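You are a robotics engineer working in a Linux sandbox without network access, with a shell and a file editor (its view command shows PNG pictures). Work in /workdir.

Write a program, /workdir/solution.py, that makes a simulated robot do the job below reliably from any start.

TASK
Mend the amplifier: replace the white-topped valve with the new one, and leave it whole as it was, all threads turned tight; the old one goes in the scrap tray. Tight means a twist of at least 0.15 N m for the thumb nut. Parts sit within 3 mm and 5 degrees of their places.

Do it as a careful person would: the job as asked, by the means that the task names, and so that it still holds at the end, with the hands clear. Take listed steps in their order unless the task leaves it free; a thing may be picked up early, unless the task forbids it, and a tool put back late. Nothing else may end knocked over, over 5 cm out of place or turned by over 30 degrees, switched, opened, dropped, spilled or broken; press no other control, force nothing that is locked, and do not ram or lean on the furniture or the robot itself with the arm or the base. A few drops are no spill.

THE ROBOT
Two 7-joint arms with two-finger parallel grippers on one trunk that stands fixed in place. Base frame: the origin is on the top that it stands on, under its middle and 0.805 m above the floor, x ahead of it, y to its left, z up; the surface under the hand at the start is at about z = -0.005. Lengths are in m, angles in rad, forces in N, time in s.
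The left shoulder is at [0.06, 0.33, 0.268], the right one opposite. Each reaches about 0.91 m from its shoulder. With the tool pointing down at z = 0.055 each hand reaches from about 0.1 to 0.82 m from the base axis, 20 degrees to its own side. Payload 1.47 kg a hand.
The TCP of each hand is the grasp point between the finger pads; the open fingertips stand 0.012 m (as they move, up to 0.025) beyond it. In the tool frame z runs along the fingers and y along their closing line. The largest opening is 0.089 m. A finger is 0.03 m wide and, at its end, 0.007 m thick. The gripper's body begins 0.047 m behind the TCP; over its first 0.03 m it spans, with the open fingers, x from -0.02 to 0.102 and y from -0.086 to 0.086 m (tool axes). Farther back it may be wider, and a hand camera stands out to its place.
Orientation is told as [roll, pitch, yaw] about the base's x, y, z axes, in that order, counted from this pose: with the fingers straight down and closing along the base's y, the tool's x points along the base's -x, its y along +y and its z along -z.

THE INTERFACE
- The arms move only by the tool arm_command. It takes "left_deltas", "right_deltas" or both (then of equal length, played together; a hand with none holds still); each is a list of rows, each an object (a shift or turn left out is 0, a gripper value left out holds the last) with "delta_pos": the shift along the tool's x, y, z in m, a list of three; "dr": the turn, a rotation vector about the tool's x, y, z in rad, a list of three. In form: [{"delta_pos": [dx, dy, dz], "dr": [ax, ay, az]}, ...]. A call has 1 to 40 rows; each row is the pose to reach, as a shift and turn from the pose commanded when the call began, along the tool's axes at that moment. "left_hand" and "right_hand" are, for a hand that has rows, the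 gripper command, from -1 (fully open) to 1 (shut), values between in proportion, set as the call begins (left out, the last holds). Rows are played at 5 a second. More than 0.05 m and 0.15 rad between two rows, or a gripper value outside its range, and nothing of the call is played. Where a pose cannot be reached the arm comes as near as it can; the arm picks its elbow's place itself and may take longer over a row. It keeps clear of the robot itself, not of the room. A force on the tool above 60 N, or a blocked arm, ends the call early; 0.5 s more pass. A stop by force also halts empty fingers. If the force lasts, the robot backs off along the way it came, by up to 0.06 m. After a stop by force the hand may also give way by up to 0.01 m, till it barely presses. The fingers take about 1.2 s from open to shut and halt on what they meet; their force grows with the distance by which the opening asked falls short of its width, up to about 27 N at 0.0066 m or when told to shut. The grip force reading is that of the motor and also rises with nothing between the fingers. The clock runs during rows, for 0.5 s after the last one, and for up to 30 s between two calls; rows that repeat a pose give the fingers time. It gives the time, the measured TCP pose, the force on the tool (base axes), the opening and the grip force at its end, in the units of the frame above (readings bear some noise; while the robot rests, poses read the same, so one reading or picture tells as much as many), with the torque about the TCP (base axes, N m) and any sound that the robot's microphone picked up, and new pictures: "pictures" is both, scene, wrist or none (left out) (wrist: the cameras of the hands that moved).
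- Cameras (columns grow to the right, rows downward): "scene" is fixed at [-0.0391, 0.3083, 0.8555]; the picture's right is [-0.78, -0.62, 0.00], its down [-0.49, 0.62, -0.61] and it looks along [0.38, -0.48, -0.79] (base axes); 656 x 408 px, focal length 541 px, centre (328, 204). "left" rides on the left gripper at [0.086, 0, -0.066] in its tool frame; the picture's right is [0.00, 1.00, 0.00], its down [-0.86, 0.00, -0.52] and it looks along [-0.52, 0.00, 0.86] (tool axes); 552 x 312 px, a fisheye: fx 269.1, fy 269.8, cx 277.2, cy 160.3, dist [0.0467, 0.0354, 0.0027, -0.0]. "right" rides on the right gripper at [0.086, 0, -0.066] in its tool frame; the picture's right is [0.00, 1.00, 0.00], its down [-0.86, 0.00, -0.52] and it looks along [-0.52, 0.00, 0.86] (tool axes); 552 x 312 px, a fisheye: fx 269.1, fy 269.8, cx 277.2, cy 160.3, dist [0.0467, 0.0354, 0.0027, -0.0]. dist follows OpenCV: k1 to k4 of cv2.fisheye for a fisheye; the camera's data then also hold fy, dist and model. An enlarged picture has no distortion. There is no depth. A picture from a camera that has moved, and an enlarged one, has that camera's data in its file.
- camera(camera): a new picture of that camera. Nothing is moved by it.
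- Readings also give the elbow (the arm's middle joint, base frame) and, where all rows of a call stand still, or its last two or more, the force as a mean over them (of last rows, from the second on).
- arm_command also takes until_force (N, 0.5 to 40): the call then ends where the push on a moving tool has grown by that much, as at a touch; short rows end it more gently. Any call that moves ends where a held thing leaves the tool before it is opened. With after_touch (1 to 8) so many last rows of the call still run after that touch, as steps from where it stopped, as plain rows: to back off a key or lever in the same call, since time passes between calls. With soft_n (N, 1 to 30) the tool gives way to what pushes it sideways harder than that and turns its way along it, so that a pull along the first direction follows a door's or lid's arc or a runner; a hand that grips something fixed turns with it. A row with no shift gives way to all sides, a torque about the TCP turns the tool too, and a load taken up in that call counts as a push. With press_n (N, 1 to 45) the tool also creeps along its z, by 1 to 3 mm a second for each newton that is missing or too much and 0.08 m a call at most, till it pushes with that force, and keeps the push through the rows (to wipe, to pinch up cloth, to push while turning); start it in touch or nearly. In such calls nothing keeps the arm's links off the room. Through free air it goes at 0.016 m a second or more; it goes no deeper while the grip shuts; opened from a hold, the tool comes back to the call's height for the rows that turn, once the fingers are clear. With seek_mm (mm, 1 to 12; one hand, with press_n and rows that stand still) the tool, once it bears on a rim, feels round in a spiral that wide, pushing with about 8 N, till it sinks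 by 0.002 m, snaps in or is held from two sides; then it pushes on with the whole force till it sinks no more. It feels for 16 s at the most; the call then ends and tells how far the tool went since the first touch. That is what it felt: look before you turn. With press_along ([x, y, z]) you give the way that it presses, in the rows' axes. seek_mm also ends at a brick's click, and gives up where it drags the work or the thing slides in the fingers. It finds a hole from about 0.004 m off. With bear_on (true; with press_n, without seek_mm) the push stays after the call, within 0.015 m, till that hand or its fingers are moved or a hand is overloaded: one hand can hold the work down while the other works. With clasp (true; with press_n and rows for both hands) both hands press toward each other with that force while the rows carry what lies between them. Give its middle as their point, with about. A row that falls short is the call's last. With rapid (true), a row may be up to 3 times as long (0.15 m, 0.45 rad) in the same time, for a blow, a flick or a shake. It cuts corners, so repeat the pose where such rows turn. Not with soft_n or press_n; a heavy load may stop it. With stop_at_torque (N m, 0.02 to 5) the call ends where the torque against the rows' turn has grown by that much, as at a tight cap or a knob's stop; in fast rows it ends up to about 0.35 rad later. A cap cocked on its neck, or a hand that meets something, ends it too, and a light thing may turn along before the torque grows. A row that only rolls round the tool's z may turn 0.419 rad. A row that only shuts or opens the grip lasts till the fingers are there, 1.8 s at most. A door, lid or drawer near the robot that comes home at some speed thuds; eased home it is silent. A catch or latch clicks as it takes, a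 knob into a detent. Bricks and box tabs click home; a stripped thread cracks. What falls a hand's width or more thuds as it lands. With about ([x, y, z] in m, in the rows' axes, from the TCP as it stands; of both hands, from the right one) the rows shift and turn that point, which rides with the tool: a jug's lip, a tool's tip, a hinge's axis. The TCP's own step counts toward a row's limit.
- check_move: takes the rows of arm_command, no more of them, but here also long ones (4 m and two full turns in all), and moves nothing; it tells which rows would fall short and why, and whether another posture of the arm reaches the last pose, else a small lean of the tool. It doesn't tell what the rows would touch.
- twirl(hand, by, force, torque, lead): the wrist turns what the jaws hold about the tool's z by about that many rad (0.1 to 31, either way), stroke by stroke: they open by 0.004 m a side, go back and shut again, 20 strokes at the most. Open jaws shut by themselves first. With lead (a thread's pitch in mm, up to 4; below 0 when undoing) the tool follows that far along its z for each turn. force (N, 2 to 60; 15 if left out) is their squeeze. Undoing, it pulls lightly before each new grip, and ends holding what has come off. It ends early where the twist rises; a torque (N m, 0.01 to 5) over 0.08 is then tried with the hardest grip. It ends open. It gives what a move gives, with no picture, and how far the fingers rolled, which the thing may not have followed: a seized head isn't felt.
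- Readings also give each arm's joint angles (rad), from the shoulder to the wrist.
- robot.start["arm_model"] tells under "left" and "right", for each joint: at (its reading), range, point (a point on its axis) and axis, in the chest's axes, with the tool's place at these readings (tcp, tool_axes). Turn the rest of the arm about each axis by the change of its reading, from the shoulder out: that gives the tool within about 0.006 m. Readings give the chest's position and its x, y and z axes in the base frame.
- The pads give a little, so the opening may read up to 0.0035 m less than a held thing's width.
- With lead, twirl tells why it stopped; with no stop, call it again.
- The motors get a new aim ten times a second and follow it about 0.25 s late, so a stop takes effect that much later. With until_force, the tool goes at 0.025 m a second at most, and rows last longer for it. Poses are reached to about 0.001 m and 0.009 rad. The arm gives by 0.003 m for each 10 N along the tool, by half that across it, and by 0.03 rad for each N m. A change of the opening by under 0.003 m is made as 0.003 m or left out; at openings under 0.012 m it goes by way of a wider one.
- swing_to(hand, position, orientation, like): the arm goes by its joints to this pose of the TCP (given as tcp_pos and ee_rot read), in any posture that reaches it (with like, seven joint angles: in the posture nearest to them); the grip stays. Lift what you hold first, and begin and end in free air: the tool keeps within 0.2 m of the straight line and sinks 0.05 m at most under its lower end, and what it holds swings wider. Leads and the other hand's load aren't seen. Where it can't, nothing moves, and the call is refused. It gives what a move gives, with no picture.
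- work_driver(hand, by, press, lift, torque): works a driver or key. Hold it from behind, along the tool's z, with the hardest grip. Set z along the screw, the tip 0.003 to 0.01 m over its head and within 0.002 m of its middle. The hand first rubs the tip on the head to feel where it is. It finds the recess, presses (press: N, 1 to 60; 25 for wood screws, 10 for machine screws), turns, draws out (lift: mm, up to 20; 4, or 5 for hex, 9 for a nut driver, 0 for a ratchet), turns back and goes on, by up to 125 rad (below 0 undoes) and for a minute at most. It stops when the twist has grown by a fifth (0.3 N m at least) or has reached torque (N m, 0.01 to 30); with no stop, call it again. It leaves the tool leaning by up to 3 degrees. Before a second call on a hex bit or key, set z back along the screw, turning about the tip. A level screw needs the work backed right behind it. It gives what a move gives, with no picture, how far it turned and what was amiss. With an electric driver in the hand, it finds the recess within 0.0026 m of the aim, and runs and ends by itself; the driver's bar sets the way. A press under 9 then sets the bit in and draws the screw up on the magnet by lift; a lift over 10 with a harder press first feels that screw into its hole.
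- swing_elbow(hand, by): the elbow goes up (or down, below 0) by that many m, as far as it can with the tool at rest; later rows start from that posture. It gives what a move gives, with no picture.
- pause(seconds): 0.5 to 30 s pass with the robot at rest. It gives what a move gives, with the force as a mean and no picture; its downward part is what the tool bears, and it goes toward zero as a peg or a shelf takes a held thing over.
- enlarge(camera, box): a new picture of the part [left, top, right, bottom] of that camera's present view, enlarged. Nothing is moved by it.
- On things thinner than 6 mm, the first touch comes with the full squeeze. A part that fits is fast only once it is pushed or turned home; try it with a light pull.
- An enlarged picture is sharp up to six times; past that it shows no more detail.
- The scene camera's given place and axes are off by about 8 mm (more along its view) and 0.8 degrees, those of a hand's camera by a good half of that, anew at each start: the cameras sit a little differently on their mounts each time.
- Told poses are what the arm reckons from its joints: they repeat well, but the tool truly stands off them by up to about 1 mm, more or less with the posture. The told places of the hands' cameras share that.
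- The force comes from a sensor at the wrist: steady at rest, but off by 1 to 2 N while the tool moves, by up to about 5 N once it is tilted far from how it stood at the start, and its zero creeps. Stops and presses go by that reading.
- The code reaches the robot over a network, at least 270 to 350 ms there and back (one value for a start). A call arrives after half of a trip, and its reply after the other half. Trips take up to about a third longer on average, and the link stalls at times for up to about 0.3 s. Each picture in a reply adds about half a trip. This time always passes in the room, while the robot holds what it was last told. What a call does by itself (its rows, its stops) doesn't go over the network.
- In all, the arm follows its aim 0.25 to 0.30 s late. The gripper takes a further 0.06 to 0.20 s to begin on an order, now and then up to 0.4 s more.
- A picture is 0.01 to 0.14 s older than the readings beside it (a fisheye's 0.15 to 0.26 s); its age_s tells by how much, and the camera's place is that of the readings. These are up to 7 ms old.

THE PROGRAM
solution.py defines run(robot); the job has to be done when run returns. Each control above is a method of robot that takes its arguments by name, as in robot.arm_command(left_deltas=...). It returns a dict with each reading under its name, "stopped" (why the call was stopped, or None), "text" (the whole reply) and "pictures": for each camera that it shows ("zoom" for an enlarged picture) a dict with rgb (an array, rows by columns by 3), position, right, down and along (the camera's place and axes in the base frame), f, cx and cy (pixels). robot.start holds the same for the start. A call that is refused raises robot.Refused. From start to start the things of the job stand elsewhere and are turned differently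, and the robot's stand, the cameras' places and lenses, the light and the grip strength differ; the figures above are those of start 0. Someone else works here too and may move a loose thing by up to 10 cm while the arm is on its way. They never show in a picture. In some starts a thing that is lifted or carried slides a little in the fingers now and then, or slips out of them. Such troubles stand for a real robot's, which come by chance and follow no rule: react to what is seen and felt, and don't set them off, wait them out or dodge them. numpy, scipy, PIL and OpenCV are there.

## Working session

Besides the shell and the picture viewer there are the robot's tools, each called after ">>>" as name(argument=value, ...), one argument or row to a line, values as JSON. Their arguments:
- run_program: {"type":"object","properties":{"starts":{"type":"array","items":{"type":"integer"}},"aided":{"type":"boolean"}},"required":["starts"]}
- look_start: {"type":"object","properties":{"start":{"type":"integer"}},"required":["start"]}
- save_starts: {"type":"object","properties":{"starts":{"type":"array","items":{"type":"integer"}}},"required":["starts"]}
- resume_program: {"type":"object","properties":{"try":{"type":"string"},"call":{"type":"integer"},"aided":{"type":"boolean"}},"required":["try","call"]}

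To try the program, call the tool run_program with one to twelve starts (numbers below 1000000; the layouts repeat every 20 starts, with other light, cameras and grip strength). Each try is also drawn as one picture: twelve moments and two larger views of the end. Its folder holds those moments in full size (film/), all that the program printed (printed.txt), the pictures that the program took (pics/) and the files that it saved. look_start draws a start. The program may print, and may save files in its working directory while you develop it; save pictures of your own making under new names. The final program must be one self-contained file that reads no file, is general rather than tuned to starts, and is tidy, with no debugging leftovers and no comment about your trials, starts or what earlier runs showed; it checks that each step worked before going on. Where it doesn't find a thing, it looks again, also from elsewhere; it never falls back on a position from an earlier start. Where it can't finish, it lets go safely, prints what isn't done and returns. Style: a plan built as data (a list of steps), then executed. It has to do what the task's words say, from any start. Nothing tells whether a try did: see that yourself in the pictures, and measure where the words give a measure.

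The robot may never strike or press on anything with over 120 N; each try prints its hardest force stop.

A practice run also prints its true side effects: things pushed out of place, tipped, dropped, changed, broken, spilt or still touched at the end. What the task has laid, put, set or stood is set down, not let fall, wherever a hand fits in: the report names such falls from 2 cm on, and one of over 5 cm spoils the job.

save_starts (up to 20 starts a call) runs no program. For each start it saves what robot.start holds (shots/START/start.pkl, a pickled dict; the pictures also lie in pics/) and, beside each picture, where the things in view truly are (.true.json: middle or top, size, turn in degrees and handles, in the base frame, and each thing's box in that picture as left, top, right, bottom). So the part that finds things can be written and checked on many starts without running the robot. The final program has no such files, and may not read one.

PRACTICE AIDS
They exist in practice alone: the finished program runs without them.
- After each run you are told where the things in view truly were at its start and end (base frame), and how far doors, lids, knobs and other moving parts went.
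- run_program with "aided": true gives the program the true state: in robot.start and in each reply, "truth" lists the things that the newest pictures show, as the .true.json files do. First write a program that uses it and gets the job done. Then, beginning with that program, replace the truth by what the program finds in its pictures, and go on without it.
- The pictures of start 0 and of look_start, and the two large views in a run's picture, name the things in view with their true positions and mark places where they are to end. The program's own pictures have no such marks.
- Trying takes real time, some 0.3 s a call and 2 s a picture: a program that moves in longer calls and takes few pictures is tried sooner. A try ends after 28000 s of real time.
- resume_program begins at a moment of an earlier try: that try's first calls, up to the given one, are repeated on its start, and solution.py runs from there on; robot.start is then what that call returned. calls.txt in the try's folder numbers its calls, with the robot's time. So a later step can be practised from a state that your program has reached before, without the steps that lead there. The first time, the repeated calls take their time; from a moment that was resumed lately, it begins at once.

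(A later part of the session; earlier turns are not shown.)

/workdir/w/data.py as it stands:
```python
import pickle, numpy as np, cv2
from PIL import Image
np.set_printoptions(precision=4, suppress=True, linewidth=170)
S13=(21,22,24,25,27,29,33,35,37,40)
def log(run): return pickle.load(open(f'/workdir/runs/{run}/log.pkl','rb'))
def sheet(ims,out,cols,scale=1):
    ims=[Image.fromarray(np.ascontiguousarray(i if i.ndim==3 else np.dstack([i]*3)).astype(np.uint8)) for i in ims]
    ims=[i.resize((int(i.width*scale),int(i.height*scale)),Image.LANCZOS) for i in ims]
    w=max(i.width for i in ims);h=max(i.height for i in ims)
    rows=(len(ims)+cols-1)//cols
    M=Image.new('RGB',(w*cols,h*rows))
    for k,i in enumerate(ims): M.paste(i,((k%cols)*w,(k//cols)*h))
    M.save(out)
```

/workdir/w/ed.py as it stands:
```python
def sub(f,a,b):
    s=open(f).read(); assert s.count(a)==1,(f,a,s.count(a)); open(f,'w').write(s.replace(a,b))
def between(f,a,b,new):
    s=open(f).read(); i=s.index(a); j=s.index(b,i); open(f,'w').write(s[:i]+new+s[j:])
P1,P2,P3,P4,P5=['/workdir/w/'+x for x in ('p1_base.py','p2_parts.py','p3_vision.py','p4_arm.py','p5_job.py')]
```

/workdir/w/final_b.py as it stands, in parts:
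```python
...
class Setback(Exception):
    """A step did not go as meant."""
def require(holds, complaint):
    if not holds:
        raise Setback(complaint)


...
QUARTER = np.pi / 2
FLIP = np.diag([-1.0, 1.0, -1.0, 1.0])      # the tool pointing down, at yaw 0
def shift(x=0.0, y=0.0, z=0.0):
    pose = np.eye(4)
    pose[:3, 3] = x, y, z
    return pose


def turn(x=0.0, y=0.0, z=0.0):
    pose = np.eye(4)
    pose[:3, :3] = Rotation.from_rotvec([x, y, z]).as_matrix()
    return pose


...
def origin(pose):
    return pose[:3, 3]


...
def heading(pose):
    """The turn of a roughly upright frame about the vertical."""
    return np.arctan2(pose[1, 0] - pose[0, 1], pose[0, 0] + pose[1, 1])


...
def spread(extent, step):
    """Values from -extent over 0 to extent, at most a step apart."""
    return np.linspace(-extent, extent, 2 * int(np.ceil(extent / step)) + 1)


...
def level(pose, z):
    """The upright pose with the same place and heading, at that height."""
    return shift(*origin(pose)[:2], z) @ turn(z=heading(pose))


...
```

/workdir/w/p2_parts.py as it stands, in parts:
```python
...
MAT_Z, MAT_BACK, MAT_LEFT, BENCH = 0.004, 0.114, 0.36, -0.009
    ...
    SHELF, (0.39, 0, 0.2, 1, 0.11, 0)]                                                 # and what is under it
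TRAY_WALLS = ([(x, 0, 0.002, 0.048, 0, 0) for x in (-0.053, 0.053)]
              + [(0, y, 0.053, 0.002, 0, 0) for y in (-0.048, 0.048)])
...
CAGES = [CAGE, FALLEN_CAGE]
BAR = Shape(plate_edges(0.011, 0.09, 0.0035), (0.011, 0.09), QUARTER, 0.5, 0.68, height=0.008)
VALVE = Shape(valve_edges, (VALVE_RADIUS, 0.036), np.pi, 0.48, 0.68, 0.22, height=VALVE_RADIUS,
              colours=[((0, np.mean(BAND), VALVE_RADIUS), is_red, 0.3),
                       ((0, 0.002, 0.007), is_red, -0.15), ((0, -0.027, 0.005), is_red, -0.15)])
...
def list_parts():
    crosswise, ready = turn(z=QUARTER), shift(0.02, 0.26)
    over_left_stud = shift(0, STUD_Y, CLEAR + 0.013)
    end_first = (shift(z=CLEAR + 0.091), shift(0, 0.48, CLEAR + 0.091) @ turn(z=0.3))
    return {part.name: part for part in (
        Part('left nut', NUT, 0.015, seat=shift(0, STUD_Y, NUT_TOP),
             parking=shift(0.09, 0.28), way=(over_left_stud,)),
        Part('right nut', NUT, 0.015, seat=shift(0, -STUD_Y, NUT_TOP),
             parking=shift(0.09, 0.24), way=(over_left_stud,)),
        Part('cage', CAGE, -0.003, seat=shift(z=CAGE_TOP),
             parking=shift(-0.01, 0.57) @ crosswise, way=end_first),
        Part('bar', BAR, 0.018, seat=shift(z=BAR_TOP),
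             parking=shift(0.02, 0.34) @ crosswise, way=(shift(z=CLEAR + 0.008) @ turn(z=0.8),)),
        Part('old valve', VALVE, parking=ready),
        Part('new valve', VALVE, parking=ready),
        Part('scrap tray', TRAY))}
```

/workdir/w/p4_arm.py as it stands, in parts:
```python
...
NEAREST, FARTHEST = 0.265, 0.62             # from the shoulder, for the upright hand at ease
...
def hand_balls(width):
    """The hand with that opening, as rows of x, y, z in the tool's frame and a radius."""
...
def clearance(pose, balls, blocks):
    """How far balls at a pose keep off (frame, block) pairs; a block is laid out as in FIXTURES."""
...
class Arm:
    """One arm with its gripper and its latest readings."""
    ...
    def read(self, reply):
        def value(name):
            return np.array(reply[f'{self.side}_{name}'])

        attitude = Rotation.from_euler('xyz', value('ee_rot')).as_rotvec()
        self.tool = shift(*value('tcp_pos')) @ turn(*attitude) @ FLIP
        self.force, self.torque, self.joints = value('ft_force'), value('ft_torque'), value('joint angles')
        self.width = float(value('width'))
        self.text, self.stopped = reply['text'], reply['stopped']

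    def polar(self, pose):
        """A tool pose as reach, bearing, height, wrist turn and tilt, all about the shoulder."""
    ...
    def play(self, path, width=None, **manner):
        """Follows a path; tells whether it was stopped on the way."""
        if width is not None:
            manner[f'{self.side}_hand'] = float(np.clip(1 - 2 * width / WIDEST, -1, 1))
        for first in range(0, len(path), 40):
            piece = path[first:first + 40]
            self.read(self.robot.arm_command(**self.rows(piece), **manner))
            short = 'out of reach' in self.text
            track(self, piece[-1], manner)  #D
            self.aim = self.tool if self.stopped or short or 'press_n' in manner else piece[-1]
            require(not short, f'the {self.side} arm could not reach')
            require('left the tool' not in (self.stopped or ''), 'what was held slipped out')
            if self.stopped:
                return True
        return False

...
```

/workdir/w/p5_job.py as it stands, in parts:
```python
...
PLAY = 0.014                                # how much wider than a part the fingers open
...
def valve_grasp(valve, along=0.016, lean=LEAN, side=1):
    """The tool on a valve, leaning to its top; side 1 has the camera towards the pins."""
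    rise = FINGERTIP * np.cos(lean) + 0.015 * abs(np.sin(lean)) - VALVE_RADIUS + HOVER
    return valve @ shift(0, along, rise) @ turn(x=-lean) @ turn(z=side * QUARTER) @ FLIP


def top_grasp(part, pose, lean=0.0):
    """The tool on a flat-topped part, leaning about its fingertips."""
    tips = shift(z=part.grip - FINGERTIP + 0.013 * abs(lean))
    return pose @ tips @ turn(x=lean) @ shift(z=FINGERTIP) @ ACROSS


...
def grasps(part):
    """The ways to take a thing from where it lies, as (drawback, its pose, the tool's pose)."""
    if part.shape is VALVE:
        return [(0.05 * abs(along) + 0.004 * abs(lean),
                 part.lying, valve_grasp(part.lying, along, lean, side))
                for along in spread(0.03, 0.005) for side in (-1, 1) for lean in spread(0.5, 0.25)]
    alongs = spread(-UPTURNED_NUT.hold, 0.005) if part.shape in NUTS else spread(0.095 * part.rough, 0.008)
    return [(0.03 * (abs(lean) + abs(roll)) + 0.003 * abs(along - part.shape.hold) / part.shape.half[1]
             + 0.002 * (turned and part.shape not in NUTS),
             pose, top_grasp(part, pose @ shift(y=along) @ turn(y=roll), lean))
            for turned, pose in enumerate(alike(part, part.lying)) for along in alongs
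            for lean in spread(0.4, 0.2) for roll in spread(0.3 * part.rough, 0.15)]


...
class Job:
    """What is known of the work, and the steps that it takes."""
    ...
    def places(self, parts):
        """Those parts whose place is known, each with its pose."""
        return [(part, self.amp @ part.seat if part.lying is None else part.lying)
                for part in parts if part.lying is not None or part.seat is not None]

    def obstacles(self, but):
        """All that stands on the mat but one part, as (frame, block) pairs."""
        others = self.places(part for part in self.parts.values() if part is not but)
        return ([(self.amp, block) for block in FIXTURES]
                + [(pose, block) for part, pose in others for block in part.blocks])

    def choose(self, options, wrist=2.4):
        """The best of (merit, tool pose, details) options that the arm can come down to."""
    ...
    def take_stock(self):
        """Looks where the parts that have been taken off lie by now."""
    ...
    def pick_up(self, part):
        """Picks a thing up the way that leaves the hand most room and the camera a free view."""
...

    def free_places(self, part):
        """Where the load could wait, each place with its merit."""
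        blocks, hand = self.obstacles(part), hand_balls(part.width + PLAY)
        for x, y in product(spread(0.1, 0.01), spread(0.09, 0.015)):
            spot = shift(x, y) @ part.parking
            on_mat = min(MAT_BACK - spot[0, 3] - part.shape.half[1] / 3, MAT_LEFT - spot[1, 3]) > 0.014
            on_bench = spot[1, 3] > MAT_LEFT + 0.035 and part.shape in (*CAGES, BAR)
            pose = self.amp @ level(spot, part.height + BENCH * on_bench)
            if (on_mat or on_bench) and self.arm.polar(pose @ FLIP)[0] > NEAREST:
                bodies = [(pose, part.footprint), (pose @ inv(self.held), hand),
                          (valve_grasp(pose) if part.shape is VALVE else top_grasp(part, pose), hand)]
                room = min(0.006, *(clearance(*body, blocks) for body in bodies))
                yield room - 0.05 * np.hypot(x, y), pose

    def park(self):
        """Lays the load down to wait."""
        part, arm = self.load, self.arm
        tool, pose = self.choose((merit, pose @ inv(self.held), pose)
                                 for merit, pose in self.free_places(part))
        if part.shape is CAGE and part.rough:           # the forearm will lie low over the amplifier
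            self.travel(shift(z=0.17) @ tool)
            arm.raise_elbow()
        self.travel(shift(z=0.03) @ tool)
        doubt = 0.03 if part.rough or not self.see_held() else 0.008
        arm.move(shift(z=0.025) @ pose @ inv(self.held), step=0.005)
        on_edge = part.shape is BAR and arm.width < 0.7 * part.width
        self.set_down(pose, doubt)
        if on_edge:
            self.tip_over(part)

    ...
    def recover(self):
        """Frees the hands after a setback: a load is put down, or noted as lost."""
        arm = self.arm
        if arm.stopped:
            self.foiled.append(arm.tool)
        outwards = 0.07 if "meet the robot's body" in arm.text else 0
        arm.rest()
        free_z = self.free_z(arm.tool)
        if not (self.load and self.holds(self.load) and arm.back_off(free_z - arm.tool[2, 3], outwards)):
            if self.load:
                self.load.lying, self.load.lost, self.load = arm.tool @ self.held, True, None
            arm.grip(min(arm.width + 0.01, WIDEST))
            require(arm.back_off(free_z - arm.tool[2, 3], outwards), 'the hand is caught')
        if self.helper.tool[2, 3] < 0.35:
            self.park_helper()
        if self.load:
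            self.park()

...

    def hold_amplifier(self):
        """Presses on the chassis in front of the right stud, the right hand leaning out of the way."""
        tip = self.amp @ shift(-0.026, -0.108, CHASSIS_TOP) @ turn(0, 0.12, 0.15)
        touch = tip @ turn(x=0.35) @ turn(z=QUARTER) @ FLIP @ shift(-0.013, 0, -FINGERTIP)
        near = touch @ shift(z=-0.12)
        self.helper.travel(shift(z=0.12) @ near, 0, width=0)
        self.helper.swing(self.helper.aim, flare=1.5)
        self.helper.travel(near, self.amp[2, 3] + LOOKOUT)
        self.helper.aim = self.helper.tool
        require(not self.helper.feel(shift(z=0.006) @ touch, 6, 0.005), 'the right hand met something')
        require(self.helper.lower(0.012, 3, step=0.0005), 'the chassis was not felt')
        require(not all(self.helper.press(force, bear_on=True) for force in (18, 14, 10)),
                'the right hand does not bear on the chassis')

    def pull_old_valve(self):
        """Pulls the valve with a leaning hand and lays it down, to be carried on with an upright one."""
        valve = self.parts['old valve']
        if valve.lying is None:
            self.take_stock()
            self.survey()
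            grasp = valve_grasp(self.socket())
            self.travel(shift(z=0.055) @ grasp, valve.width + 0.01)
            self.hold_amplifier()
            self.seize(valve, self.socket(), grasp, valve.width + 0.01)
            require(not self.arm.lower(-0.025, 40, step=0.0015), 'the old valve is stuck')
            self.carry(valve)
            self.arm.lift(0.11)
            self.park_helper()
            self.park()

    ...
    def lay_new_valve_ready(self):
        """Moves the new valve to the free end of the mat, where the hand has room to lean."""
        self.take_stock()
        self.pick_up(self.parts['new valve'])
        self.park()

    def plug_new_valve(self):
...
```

```bash
cd /workdir && grep "=====\|chose\|SETBACK\| amp " runs/053_start359/notes.txt | cut -c1-150 | head -32; grep "see (0.012" runs/053_start359/notes.txt | awk '$6>0.7' | cut -c1-150 | tail -16; cat w/t_cam.py; grep "=====\|chose\|SETBACK" runs/053_start379/notes.txt | cut -c1-150 | head -32
```

```text
[0 0] ===== move the right hand aside
[3 7.1] ===== find the amplifier and calibrate the camera
[19 37.8] amp [0.2937 0.0495 0.1516] 0.0728 0.004 span 0.164
[29 58.9] amp [0.2937 0.0495 0.1478] 0.0727 -0.0008 span 0.164
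[29 58.9] ===== undo the left nut
[32 62.4] amp [0.2937 0.0494 0.1476] 0.0728 -0.0008 span 0.1638
[73 170.4] chose 0.006 [ 0.3029  0.0181  0.0272 -1.5162  0.      0.    ]
[74 173.2] SETBACK undo the left nut what was held slipped out
[84 182.8] chose 0.0124 [ 0.2931 -0.0922  0.0284 -0.775  -0.     -0.    ]
[100 211.7] chose 0.0042 [ 0.2863 -0.0905  0.0272 -1.4075 -0.     -0.    ]
[108 229.8] ===== undo the right nut
[111 233.3] amp [0.2936 0.0496 0.1459] 0.0725 -0.0008 span 0.164
[148 331.1] chose 0.0026 [ 0.2725  0.086   0.0272 -1.5843  0.      0.    ]
[156 349.0] ===== take the cage off
[163 357.6] amp [0.2936 0.0497 0.1442] 0.0729 -0.0008 span 0.1642
[173 382.1] chose 0.006 [ 0.3403  1.0068  0.0782 -0.9338  0.     -0.    ]
[183 410.8] ===== take the bar off
[195 429.2] amp [0.2937 0.0497 0.1442] 0.0725 -0.0008 span 0.1644
[207 451.0] chose 0.0028 [ 0.273   0.4616  0.0162 -0.389   0.      0.    ]
[217 473.9] ===== find the white-topped valve
[222 482.3] amp [0.2935 0.0495 0.1442] 0.0724 -0.0008 span 0.1637
[223 482.3] ===== pull the old valve
[238 505.7] amp [0.2937 0.0498 0.1442] 0.0734 -0.0008 span 0.1642
[265 575.1] chose 0.0022 [ 0.2605 -0.302   0.0254 -1.1954 -1.0792 -0.0794]
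[273 597.0] ===== put the old valve in the scrap tray
[282 609.7] chose 0.0116 [ 0.2662 -0.352   0.0261  2.0008 -0.     -0.    ]
[294 640.2] chose 0.0499 [ 0.6001 -1.1167  0.0283 -0.9279  0.     -0.    ]
[305 667.8] ===== lay the new valve ready
[320 692.2] chose 0.0086 [ 0.4249 -1.173   0.03   -0.8286  0.2272 -0.1044]
[332 718.1] chose -0.0157 [ 0.2803 -0.1661  0.028  -1.3313  0.2493  0.0183]
[338 733.6] SETBACK lay the new valve ready something is in the way of the new valve
[342 743.6] chose -0.0149 [ 0.2926  0.1145  0.0303 -1.612   0.2228  0.0182]
[32 62.4] see (0.012, 0.012) 1.0 [-0.02 -0.06  1.56] [-0.  0.  0.] [ 0.2996 -0.0323  0.1478]
[34 68.0] see (0.012, 0.012) 0.9121 [ 0.01  0.15 -3.  ] [ 0.  0. -0.] [0.2877 0.1314 0.1472]
[83 182.8] see (0.012, 0.012) 1.0 [ 0.26 -0.03  1.16] [-0. -0. -0.] [0.3521 0.3028 0.0134]
[88 194.2] see (0.012, 0.012) 1.0 [-0.44  0.39 -1.25] [-0. -0.  0.] [0.3515 0.3028 0.0121]
[104 221.1] see (0.012, 0.012) 0.8697 [-0.28  0.69 -0.84] [  7. -10.  -0.] [0.345  0.3042 0.0419]
[111 233.3] see (0.012, 0.012) 1.0 [-0.09  0.15  1.34] [-0. -0.  0.] [ 0.2995 -0.0321  0.1475]
[113 239.4] see (0.012, 0.012) 0.9246 [ 0.25  0.02 -2.57] [-0.  0.  0.] [ 0.2998 -0.0321  0.1476]
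[152 340.0] see (0.012, 0.012) 0.8757 [ 0.11 -0.24  0.39] [4. 2. 0.] [0.3315 0.3527 0.0427]
[157 349.0] see (0.012, 0.012) 1.0 [ 0.39 -1.26  0.33] [-0. -0. -0.] [0.3458 0.3027 0.0125]
[158 349.0] see (0.012, 0.012) 1.0 [-0.83 -0.15  0.16] [-0. -0.  0.] [0.3309 0.353  0.0124]
[186 414.0] see (0.012, 0.012) 1.0 [ 0.58 -0.31  1.56] [-0. -0.  0.] [0.3464 0.3024 0.0141]
[187 414.0] see (0.012, 0.012) 1.0 [ 0.66 -0.54  1.61] [-0. -0.  0.] [0.3316 0.3525 0.014 ]
[226 487.4] see (0.012, 0.012) 1.0 [-0.27 -0.05 -0.43] [-0. -0. -0.] [0.3461 0.3024 0.0137]
[227 487.4] see (0.012, 0.012) 1.0 [-0.24  0.04 -0.81] [-0. -0. -0.] [0.3314 0.3525 0.0132]
[308 675.9] see (0.012, 0.012) 1.0 [0.7  0.15 0.84] [-0. -0. -0.] [0.3468 0.3025 0.0145]
[309 675.9] see (0.012, 0.012) 1.0 [ 0.53  0.32 -0.16] [-0. -0. -0.] [0.3319 0.3529 0.013 ]
from off import *
import glob,collections
pts=np.array([(x,y,z,0) for (x0,z0),(x1,z1) in (((0.104,-0.055),(0.116,-0.075)),((0.116,-0.075),(0.08,-0.097)),((0.068,-0.077),(0.104,-0.055))) for x,z in np.linspace((x0,z0),(x1,z1),5) for y in np.linspace(-0.021,0.021,5)])
res=collections.defaultdict(list)
for d in sorted(sum((glob.glob(f'/workdir/runs/{p}_*') for p in sys.argv[1:]),[])):
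    try: r=Run(os.path.basename(d))
    except Exception: continue
    ks=[(s['call'],k) for k,s in r.states.items()]; worst=collections.defaultdict(lambda:1)
    for n,k,rep in r.log:
        if n not in('arm_command','swing_to'): continue
        aim=[k for c,k in ks if c<rep['n']][-1]
        for side in('left','right'):
            tool=shift(*rep[side+'_tcp_pos'])@turn(*Rotation.from_euler('xyz',rep[side+'_ee_rot']).as_rotvec())@FLIP
            worst[aim,side]=min(worst[aim,side],clearance(tool,pts,[(r.amp,b) for b in FIXTURES+[(0,0,1,1,0,0)]]))
    for k,v in worst.items(): res[k].append(v)
for k,v in res.items():
    if min(v)<0.04: print(k,np.sort(np.round(np.array(v)*1000))[:12])
[0 0] ===== move the right hand aside
[3 6.9] ===== find the amplifier and calibrate the camera
[29 58.0] ===== undo the left nut
[76 176.0] chose 0.006 [ 0.3023  0.018   0.0273 -1.5145  0.      0.    ]
[84 193.4] ===== undo the right nut
[130 301.7] chose 0.006 [ 0.3074 -0.1129  0.0273 -1.384   0.      0.    ]
[138 319.1] ===== take the cage off
[162 360.5] chose 0.006 [ 0.3393  1.009   0.0783 -0.934  -0.      0.    ]
[172 386.8] ===== take the bar off
[193 422.6] chose 0.0045 [ 0.2651  0.2369  0.0253 -0.1622  0.      0.    ]
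[203 443.5] ===== find the white-topped valve
[209 451.9] ===== pull the old valve
[244 534.9] chose 0.0035 [ 0.2605 -0.1826  0.0255 -1.3137 -1.0791 -0.0806]
[252 556.7] ===== put the old valve in the scrap tray
[261 569.1] chose 0.0116 [ 0.2638 -0.237   0.0249  1.8851  0.      0.    ]
[273 598.1] chose 0.0499 [ 0.6011 -1.1187  0.0297 -0.9235 -0.     -0.    ]
[284 625.2] ===== lay the new valve ready
[301 649.6] chose 0.0093 [ 0.4249 -1.1753  0.0267 -0.8237  0.2274 -0.1038]
[313 679.6] chose -0.0095 [ 0.2801 -0.1679  0.0281 -1.3284  0.2493  0.0186]
[321 697.6] ===== plug the new valve in
[352 758.1] ===== put the bar on
[358 766.9] chose 0.0122 [ 0.2662  0.2402  0.026  -0.1641  0.     -0.    ]
[389 825.0] ===== put the cage on
[393 827.5] chose 0.0184 [ 0.3396  1.0105  0.0787 -0.931   0.0185 -0.0065]
[431 900.0] ===== set the right nut on
[435 902.7] chose 0.0124 [ 0.3089 -0.1103  0.03   -1.0725 -0.     -0.    ]
[467 955.0] ===== tighten the right nut
[520 1085.2] ===== set the left nut on
[526 1092.0] chose 0.0124 [ 0.3044  0.021   0.0291 -0.8891 -0.     -0.    ]
[551 1134.7] ===== tighten the left nut
[599 1260.7] ===== see that the old valve is still in the tray
[607 1271.3] ===== take the hands clear
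```

```bash
cd /workdir/w && mkdir -p bak6 && cp p[0-9]_*.py bak6/ && cat > /tmp/e.py <<'EOF'
import sys; sys.path.insert(0,'/workdir/w')
from ed import *
sub(P2,"TRAY_WALLS = (","BAY = (0.03, 0.215, 0.04, 0.05, 0.03, 0)     # kept free for the valves\nTRAY_WALLS = (")
sub(P2,"crosswise, ready = turn(z=QUARTER), shift(0.02, 0.26)","crosswise, ready = turn(z=QUARTER), shift(*BAY[:2])")
sub(P2,"parking=shift(0.09, 0.28)","parking=shift(0.095, 0.3)")
sub(P2,"parking=shift(0.09, 0.24)","parking=shift(0.095, 0.26)")
sub(P2,"parking=shift(0.02, 0.34)","parking=shift(0.02, 0.345)")
sub(P5,"return [(0.05 * abs(along) + 0.004 * abs(lean),","return [(0.05 * abs(along - 0.015 * (side > 0)) + 0.004 * abs(lean),")
between(P5,"    def free_places(","    def park(self)",'''    def room_to_take(self, part, pose):
        """How far the hand keeps off all else when it takes a part from a waiting place."""
        grasp = valve_grasp(pose) if part.shape is VALVE else top_grasp(part, pose)
        return clearance(grasp, hand_balls(part.width + PLAY), self.obstacles(part))

    def free_places(self, part):
        """Where the load could wait, each place with its merit."""
        blocks, hand = self.obstacles(part), hand_balls(part.width + PLAY)
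        reserved = [] if part.shape is VALVE else [(self.amp, BAY)]
        yaws = spread(np.pi * (part.name == 'new valve'), QUARTER)
        for x, y, yaw in product(spread(0.1, 0.01), spread(0.09, 0.015), yaws):
            spot = shift(x, y) @ part.parking @ turn(z=yaw)
            on_mat = min(MAT_BACK - spot[0, 3] - part.shape.half[1] / 3, MAT_LEFT - spot[1, 3]) > 0.014
            on_bench = spot[1, 3] > MAT_LEFT + 0.035 and part.shape in (*CAGES, BAR)
            pose = self.amp @ level(spot, part.height + BENCH * on_bench)
            if (on_mat or on_bench) and self.arm.polar(pose @ FLIP)[0] > NEAREST:
                room = min(0.008, clearance(pose, part.footprint, blocks + reserved),
                           clearance(pose @ inv(self.held), hand, blocks))
                later = 0 if yaw else min(0.006, self.room_to_take(part, pose))
                yield room + 0.5 * later - 0.05 * np.hypot(x, y), pose

''')
sub(P5,'''        if arm.stopped:
            self.foiled''','''        if arm.stopped and not arm.slipped:
            self.foiled''')
sub(P4,"""        self.text, self.stopped = reply['text'], reply['stopped']
""","""        self.text, self.stopped = reply['text'], reply['stopped']
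        self.slipped = 'left the tool' in (self.stopped or '')
""")
sub(P4,"require('left the tool' not in (self.stopped or ''), 'what","require(not self.slipped, 'what")
sub(P5,'''    def hold_amplifier(self):''','''    def clear_bay(self):
        """Puts back whatever has come to lie where the valves are to wait."""
        self.take_stock()
        for part, pose in self.places(part for part in self.parts.values() if part.seat is not None):
            if not part.lost and clearance(pose, part.footprint, [(self.amp, BAY)]) < -0.005:
                self.pick_up(part)
                self.park()

    def hold_amplifier(self):''')
sub(P5,'''        if valve.lying is None:
            self.take_stock()
''','''        if valve.lying is None:
            self.clear_bay()
''')
sub(P5,'''        """Moves the new valve to the free end of the mat, where the hand has room to lean."""
        self.take_stock()
        self.pick_up(self.parts['new valve'])
        self.park()
''','''        """Lays the new valve along the free end of the mat, where the hand has room to lean."""
        valve = self.parts['new valve']
        self.clear_bay()
        for _ in range(3):
            self.pick_up(valve)
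            self.park()
            if abs(heading(inv(self.amp) @ valve.lying)) < 0.1 and self.room_to_take(valve, valve.lying) > 0:
                return
        raise Setback('the hand has no room to lean')
''')
EOF
python3 /tmp/e.py; head -3 truth.txt | cut -c1-200; cat t_choose.py | head -30; grep -h "\] amp " ../runs/0[345]*/notes.txt | sed 's/.*amp \[ *//; s/\]//' | awk '{printf "%.2f %.2f %.2f\n",$1,$2,$4}' | sort | uniq -c | sort -rn | head -30
```

```text
--- 0
   amplifier [0.339, 0.062, 0.076] [0.25, 0.14, 0.145] -90.0 0 [0.004, 0.149]
   amplifier board [0.293, 0.052, 0.009] [0.74, 0.26, 0.029] -90.0 0 [-0.005, 0.024]
from t_col import *
def fake(r):
    j=Job.__new__(Job); j.parts=list_parts(); j.amp=r.amp; j.foiled=[]; j.load=None
    a=Arm.__new__(Arm); a.shoulder=np.array([0.06,0.33,0.268]); a.can_reach=lambda *p:True; j.arm=a
    j.parts['cage'].lying=r.amp@j.parts['cage'].parking
    for n in ('left nut','right nut'): j.parts[n].lying=r.amp@j.parts[n].parking
    return j
def best(j,p,b):
    bar=j.parts['bar']; bar.lying=p; bar.breadth=b; bar.lost=False; out=[]
    j.take=lambda part,g,o: out.extend([g,o]); t=time.time(); j.pick_up(bar); g,o=out
    return 'clear %.1f open %.0f along %.0f axis %s %.1fs'%(1000*clearance(g,hand_balls(o),j.obstacles(bar)[1:]),o*1000,1000*origin(inv(p)@g)[1],(inv(j.amp)@g)[:2,2].round(2),time.time()-t)
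if __name__=='__main__':
  for r,n,z,red in cases():
    if (r.name[-3:],n) not in (('131',198),('148',209),('148',294),('150',213),('163',194),('166',194),('139',206),('162',217)): continue
    tint=hue_and_purity(learned(r)[0]); t=[t for k in z for t in r.truth(k,'keeper')]
    views=[r.view(k) for k in z[1:]]
    v=views[0]; c=v.camera; spot=level(c@shift(z=(r.amp[2,3]+CHASSIS_TOP-c[2,3])/c[2,2]),r.amp[2,3]+CHASSIS_TOP)
    a,p,b=fit_bar(views,tint,next(v.streaks(spot,tint)))
    h=0.011 if 45<t[0]['tilt']<135 else 0.004
    print(r.name[-3:],n,'%.2f'%a,(-apply(inv(p),t[0]['centre'])*1000-[0,0,h*1000]).round(1),'b %.1f pitch %.2f'%(b*1000,p[2,1]),best(fake(r),p,b))
     65 0.32 0.10 0.09
     58 0.34 0.02 -0.11
     54 0.32 0.07 0.06
     53 0.30 0.08 0.08
     52 0.33 0.12 -0.11
     52 0.31 0.06 -0.01
     51 0.32 0.17 -0.04
     50 0.30 0.12 -0.03
     48 0.31 0.05 0.05
     45 0.34 0.16 0.02
     43 0.32 0.05 0.07
     40 0.36 0.13 -0.05
     37 0.33 0.15 -0.11
     37 0.29 0.05 0.07
     32 0.29 0.13 -0.12
     30 0.34 0.01 -0.04
     30 0.32 0.05 0.08
     21 0.34 0.00 -0.04
     19 0.31 0.14 -0.10
     19 0.29 0.13 -0.11
     17 0.31 0.14 -0.11
     16 0.34 0.16 0.01
     16 0.32 0.10 0.12
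     13 0.30 0.09 -0.01
     12 0.32 0.08 0.05
     12 0.32 0.08 0.04
     11 0.36 0.13 -0.06
      9 0.34 0.03 -0.11
      8 0.33 0.02 -0.11
      7 0.33 0.02 -0.12
```

```bash
cd /workdir/w && cat > t_park.py <<'EOF'
from off import *
import time
A=[(0.32,0.10,0.09),(0.335,0.024,-0.11),(0.317,0.074,0.06),(0.298,0.076,0.08),(0.333,0.122,-0.11),(0.309,0.062,-0.01),(0.324,0.173,-0.04),(0.30,0.12,-0.03),(0.31,0.05,0.05),(0.341,0.165,0.02),(0.36,0.13,-0.05),(0.294,0.05,0.073),(0.288,0.131,-0.12),(0.34,0.0,-0.04),(0.31,0.14,-0.11),(0.32,0.10,0.12)]
def fake(amp):
    j=Job.__new__(Job); j.parts=list_parts(); j.amp=amp; j.foiled=[]; j.load=None
    a=Arm.__new__(Arm); a.shoulder=np.array([0.06,0.33,0.268]); a.can_reach=lambda *p:True; a.sense=1; a.joints=np.zeros(7); j.arm=a; return j
def park(j,n,held,keep=True):
    p=j.parts[n]; j.held=held
    tool,pose=j.choose((m,q@inv(held),q) for m,q in j.free_places(p)); l=inv(j.amp)@pose
    s='%3d,%3d%s(%d/%d)'%(*(origin(l)[:2]*1000).round(),'*%d'%round(heading(l)/QUARTER) if abs(heading(inv(p.parking)@l))>0.1 else '',min(99,1000*clearance(tool,hand_balls(p.width+PLAY),j.obstacles(p))),min(99,1000*j.room_to_take(p,pose)))
    p.lying=pose if keep else None; return s
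from multiprocessing import Pool
def one(a):
    j=fake(shift(a[0],a[1],0.004)@turn(z=a[2])); out=[]; t=time.time()
    for n in ('left nut','right nut','cage','bar'): out.append(park(j,n,inv(top_grasp(j.parts[n],shift()))))
    out.append(park(j,'old valve',inv(valve_grasp(shift())),False))
    for g in ((0.015,0,1),(0,0,-1),(-0.025,-0.25,1)): out.append(park(j,'new valve',inv(valve_grasp(shift(),*g)),False))
    return ' '.join(out)+' %.0fs'%(time.time()-t)
for s in Pool(4).map(one,A): print(s)
EOF
python3 t_park.py
```

```text
 95,300(30/30)  95,260(15/15) -10,570(86/86)  20,345(47/47)  30,215(15/15)  30,215(9/15)  30,215(32/15)  30,215*-2(25/-34) 9s
 95,300(30/30)  95,260(15/15) -10,570(86/86)  20,345(47/47)  30,215(15/15)  30,215(9/15)  30,215(32/15)  30,215*-2(25/-34) 14s
 95,300(30/30)  95,260(15/15) -10,570(86/86)  20,345(47/47)  30,215(15/15)  30,215(9/15)  30,215(32/15)  30,215*-2(25/-34) 9s
 95,300(30/30)  95,260(15/15) -10,570(86/86)  40,345(28/28)  40,200(13/13)  50,215(6/4)  40,200(36/13)  40,200*-2(19/-39) 7s
 95,300(30/30)  95,260(15/15) -10,570(86/86)  20,345(47/47)  30,215(15/15)  30,215(9/15)  30,215(32/15)  30,215*-2(25/-34) 13s
 95,300(30/30)  95,260(15/15) -10,570(86/86)  20,345(47/47)  30,215(15/15)  30,215(9/15)  30,215(32/15)  30,215*-2(25/-34) 10s
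 95,300(30/30)  95,260(15/15) -10,570(86/86)  20,345(47/47)  30,215(15/15)  30,215(9/15)  30,215(32/15)  30,215*-2(25/-34) 12s
 95,300(30/30)  95,260(15/15) -10,570(86/86)  20,345(47/47)  30,215(15/15)  30,215(9/15)  30,215(32/15)  30,215*-2(25/-34) 9s
 95,300(30/30)  95,260(15/15) -10,570(86/86)  30,345(37/37)  30,215(15/15)  30,215(9/15)  30,215(32/15)  30,215*-2(25/-34) 9s
 95,300(30/30)  95,260(15/15) -10,570(86/86)  20,345(47/47)  30,215(15/15)  30,215(9/15)  30,215(32/15)  30,215*-2(25/-34) 12s
 95,300(30/30)  95,260(15/15) -10,570(86/86)  20,345(47/47)  30,215(15/15)  30,215(9/15)  30,215(32/15)  30,215*-2(25/-34) 14s
 95,300(30/30)  95,260(15/15) -10,570(86/86)  50,345(18/18)  40,215(13/13)  40,215(7/13)  40,215(24/13)  40,215*-2(15/-38) 7s
 95,300(30/30)  95,260(15/15) -10,570(86/86)  20,345(47/47)  30,215(15/15)  30,215(9/15)  30,215(32/15)  30,215*-2(25/-34) 10s
 95,300(30/30)  95,260(15/15) -10,570(86/86)  20,345(47/47)  30,215(15/15)  30,215(9/15)  30,215(32/15)  30,215*-2(25/-34) 12s
 95,300(30/30)  95,260(15/15) -10,570(86/86)  20,345(47/47)  30,215(15/15)  30,215(9/15)  30,215(32/15)  30,215*-2(25/-34) 10s
 95,300(30/30)  95,260(15/15) -10,570(86/86)  30,345(37/37)  40,215(13/13)  40,230(15/11)  40,215(24/13)  40,215*-2(15/-39) 6s
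```

```bash
cd /workdir && grep -B14 -A6 "SETBACK" runs/053_start376/notes.txt | cut -c1-260; python3 w/build.py
```

```text
[412 900.1]    . l [0.2708 0.6434 0.0862] e [0.  1.  4.2] [ 3.  3. -2.] w 0.0683 F [-0.5 -0.2 -0.2] T [ 0.05 -0.07  0.  ] q [-0.1 -0.1 -0.9  2.6 -0.1  0.6 -0.8]  
[413 901.4]    . l [0.2716 0.6426 0.086 ] e [0.9 0.8 4. ] [ 4.  5. -3.] w 0.0683 F [-0.4 -0.3 -0.1] T [ 0.07 -0.06  0.  ] q [-0.1 -0.1 -0.9  2.6 -0.1  0.6 -0.8]  
[414 902.7]    . l [0.2709 0.642  0.086 ] e [0.7 0.3 4. ] [ 6.  7. -4.] w 0.0683 F [-0.3 -0.4 -0.2] T [ 0.08 -0.05  0.  ] q [-0.1 -0.1 -0.9  2.6 -0.1  0.6 -0.8]  
[415 904.0]    . l [0.2703 0.6429 0.086 ] e [0.1 0.9 4. ] [ 7.  9. -5.] w 0.0683 F [-0.5 -0.3 -0.2] T [ 0.07 -0.07  0.  ] q [-0.1 -0.1 -0.9  2.6 -0.1  0.6 -0.8]  
[416 905.3]    . l [0.2707 0.642  0.0861] e [0.3 0.3 4.1] [ 8. -1. -6.] w 0.0683 F [-0.5 -0.3 -0.1] T [ 0.06 -0.07  0.  ] q [-0.1 -0.1 -0.9  2.6 -0.1  0.6 -0.8]  
[417 907.5]    . l [0.2708 0.6421 0.0863] e [0.4 0.4 4.3] [ 8. -1. -6.] w 0.0539 F [-0.2 -0.8  0.4] T [0.07 0.08 0.02] q [-0.1 -0.1 -0.9  2.6 -0.1  0.6 -0.8]  
[418 909.4]    . l [0.2709 0.6421 0.1107] e [0.5 0.4 3.7] [ 8. -1. -6.] w 0.0539 F [-0.3 -0.2 -3.6] T [ 0.05 -0.04  0.  ] q [-0.1 -0.2 -0.9  2.5 -0.2  0.7 -0.8] {'until_force': 12} 
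[419 913.6]    . l [0.2868 0.5531 0.264 ] e [ 0.7 -0.4  2.9] [4. 1. 1.] w 0.0539 F [-0.1 -0.4 -3.5] T [ 0.07 -0.02 -0.01] q [ 0.1 -0.7 -0.7  2.4 -0.5  1.4 -1.5]  
[420 917.7]    . l [0.3168 0.0738 0.2608] e [-0.2 -0.7 -0.3] [10.  2. -2.] w 0.0539 F [-0.3 -0.1 -3.6] T [ 0.03 -0.04 -0.01] q [ 0.6 -0.4  0.2  2.3  0.1  1.2 -0.8]  
[421 919.4]    . l [0.3167 0.0738 0.2607] e [-0.3 -0.7 -0.4] [10.  2. -2.] w 0.0539 F [-0.4 -0.1 -3.5] T [ 0.03 -0.05 -0.01] q [ 0.6 -0.4  0.2  2.3  0.1  1.2 -0.8]  
[422 919.4] see (0.027, 0.097) 0.6813 [-1.05  1.05 -1.22] [-25.   5.  -9.] [0.3156 0.0748 0.2625]
[424 919.4] held cage [-0.83  0.81 -2.09] [-23.   4. -10.]
[425 930.3]    . l [0.3183 0.0733 0.263 ] e [ 0.4 -0.5 -0.2] [5. 4. 3.] w 0.0539 F [-0.6 -0.4 -3.5] T [ 0.08 -0.1   0.  ] q [ 0.6 -0.4  0.2  2.3  0.1  1.2 -0.8]  
[426 935.9]    . l [0.3171 0.0737 0.1547] e [-0.8 -0.1  1.5] [5. 4. 3.] w 0.0539 F [-0.3 -0.5 -3.5] T [ 0.07 -0.06  0.  ] q [ 0.6 -0.2  0.2  2.5  0.   0.9 -0.7] {'until_force': 4} ["stopped in row 22 (left hand): the force on the tool changed by as much as was
[426 935.9] SETBACK put the cage on the cage caught
[428 942.6]    . l [0.3177 0.0745 0.2638] e [ 0.6  0.8 -0.1] [ 0.  0. -0.] w 0.0539 F [-0.4 -0.3 -3.7] T [ 0.06 -0.06 -0.01] q [ 0.6 -0.4  0.2  2.3  0.1  1.2 -0.8] {'until_force': 8.3} 
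[430 944.0] check every row is in reach
[430 944.0] chose 0.006 [ 0.378   0.9789  0.0842 -0.9043  0.0021  0.023 ]
[431 949.8]    . l [0.2734 0.6436 0.2099] e [2.4 0.  1.3] [-2. -2. -6.] w 0.0539 F [-0.7 -0.5 -3.5] T [ 0.09 -0.09  0.  ] q [-0.2 -0.4 -0.7  2.4 -0.3  1.1 -0.7]  
[432 954.5]    . l [0.2731 0.6436 0.1155] e [2.1 0.  1.3] [-4. -2. -6.] w 0.0539 F [-0.6 -0.5 -3.5] T [ 0.08 -0.1   0.  ] q [-0.2 -0.2 -0.8  2.5 -0.2  0.8 -0.8] {'until_force': 6} 
[434 955.9] see (0.027, 0.097) 0.9591 [ 1.19 -1.23 -2.09] [31. -1. 10.] [0.2734 0.644  0.1145]
1754 lines
```

```bash
cd /workdir && python3 w/build.py final=1 && python3 w/lint.py; python3 w/build.py; grep -c "clear_bay" solution.py; ls runs | tail -2
```

```text
1614 lines
unused def run
undefined []
longest 110 over110 0
1754 lines
3
053_start379
053_start380
```

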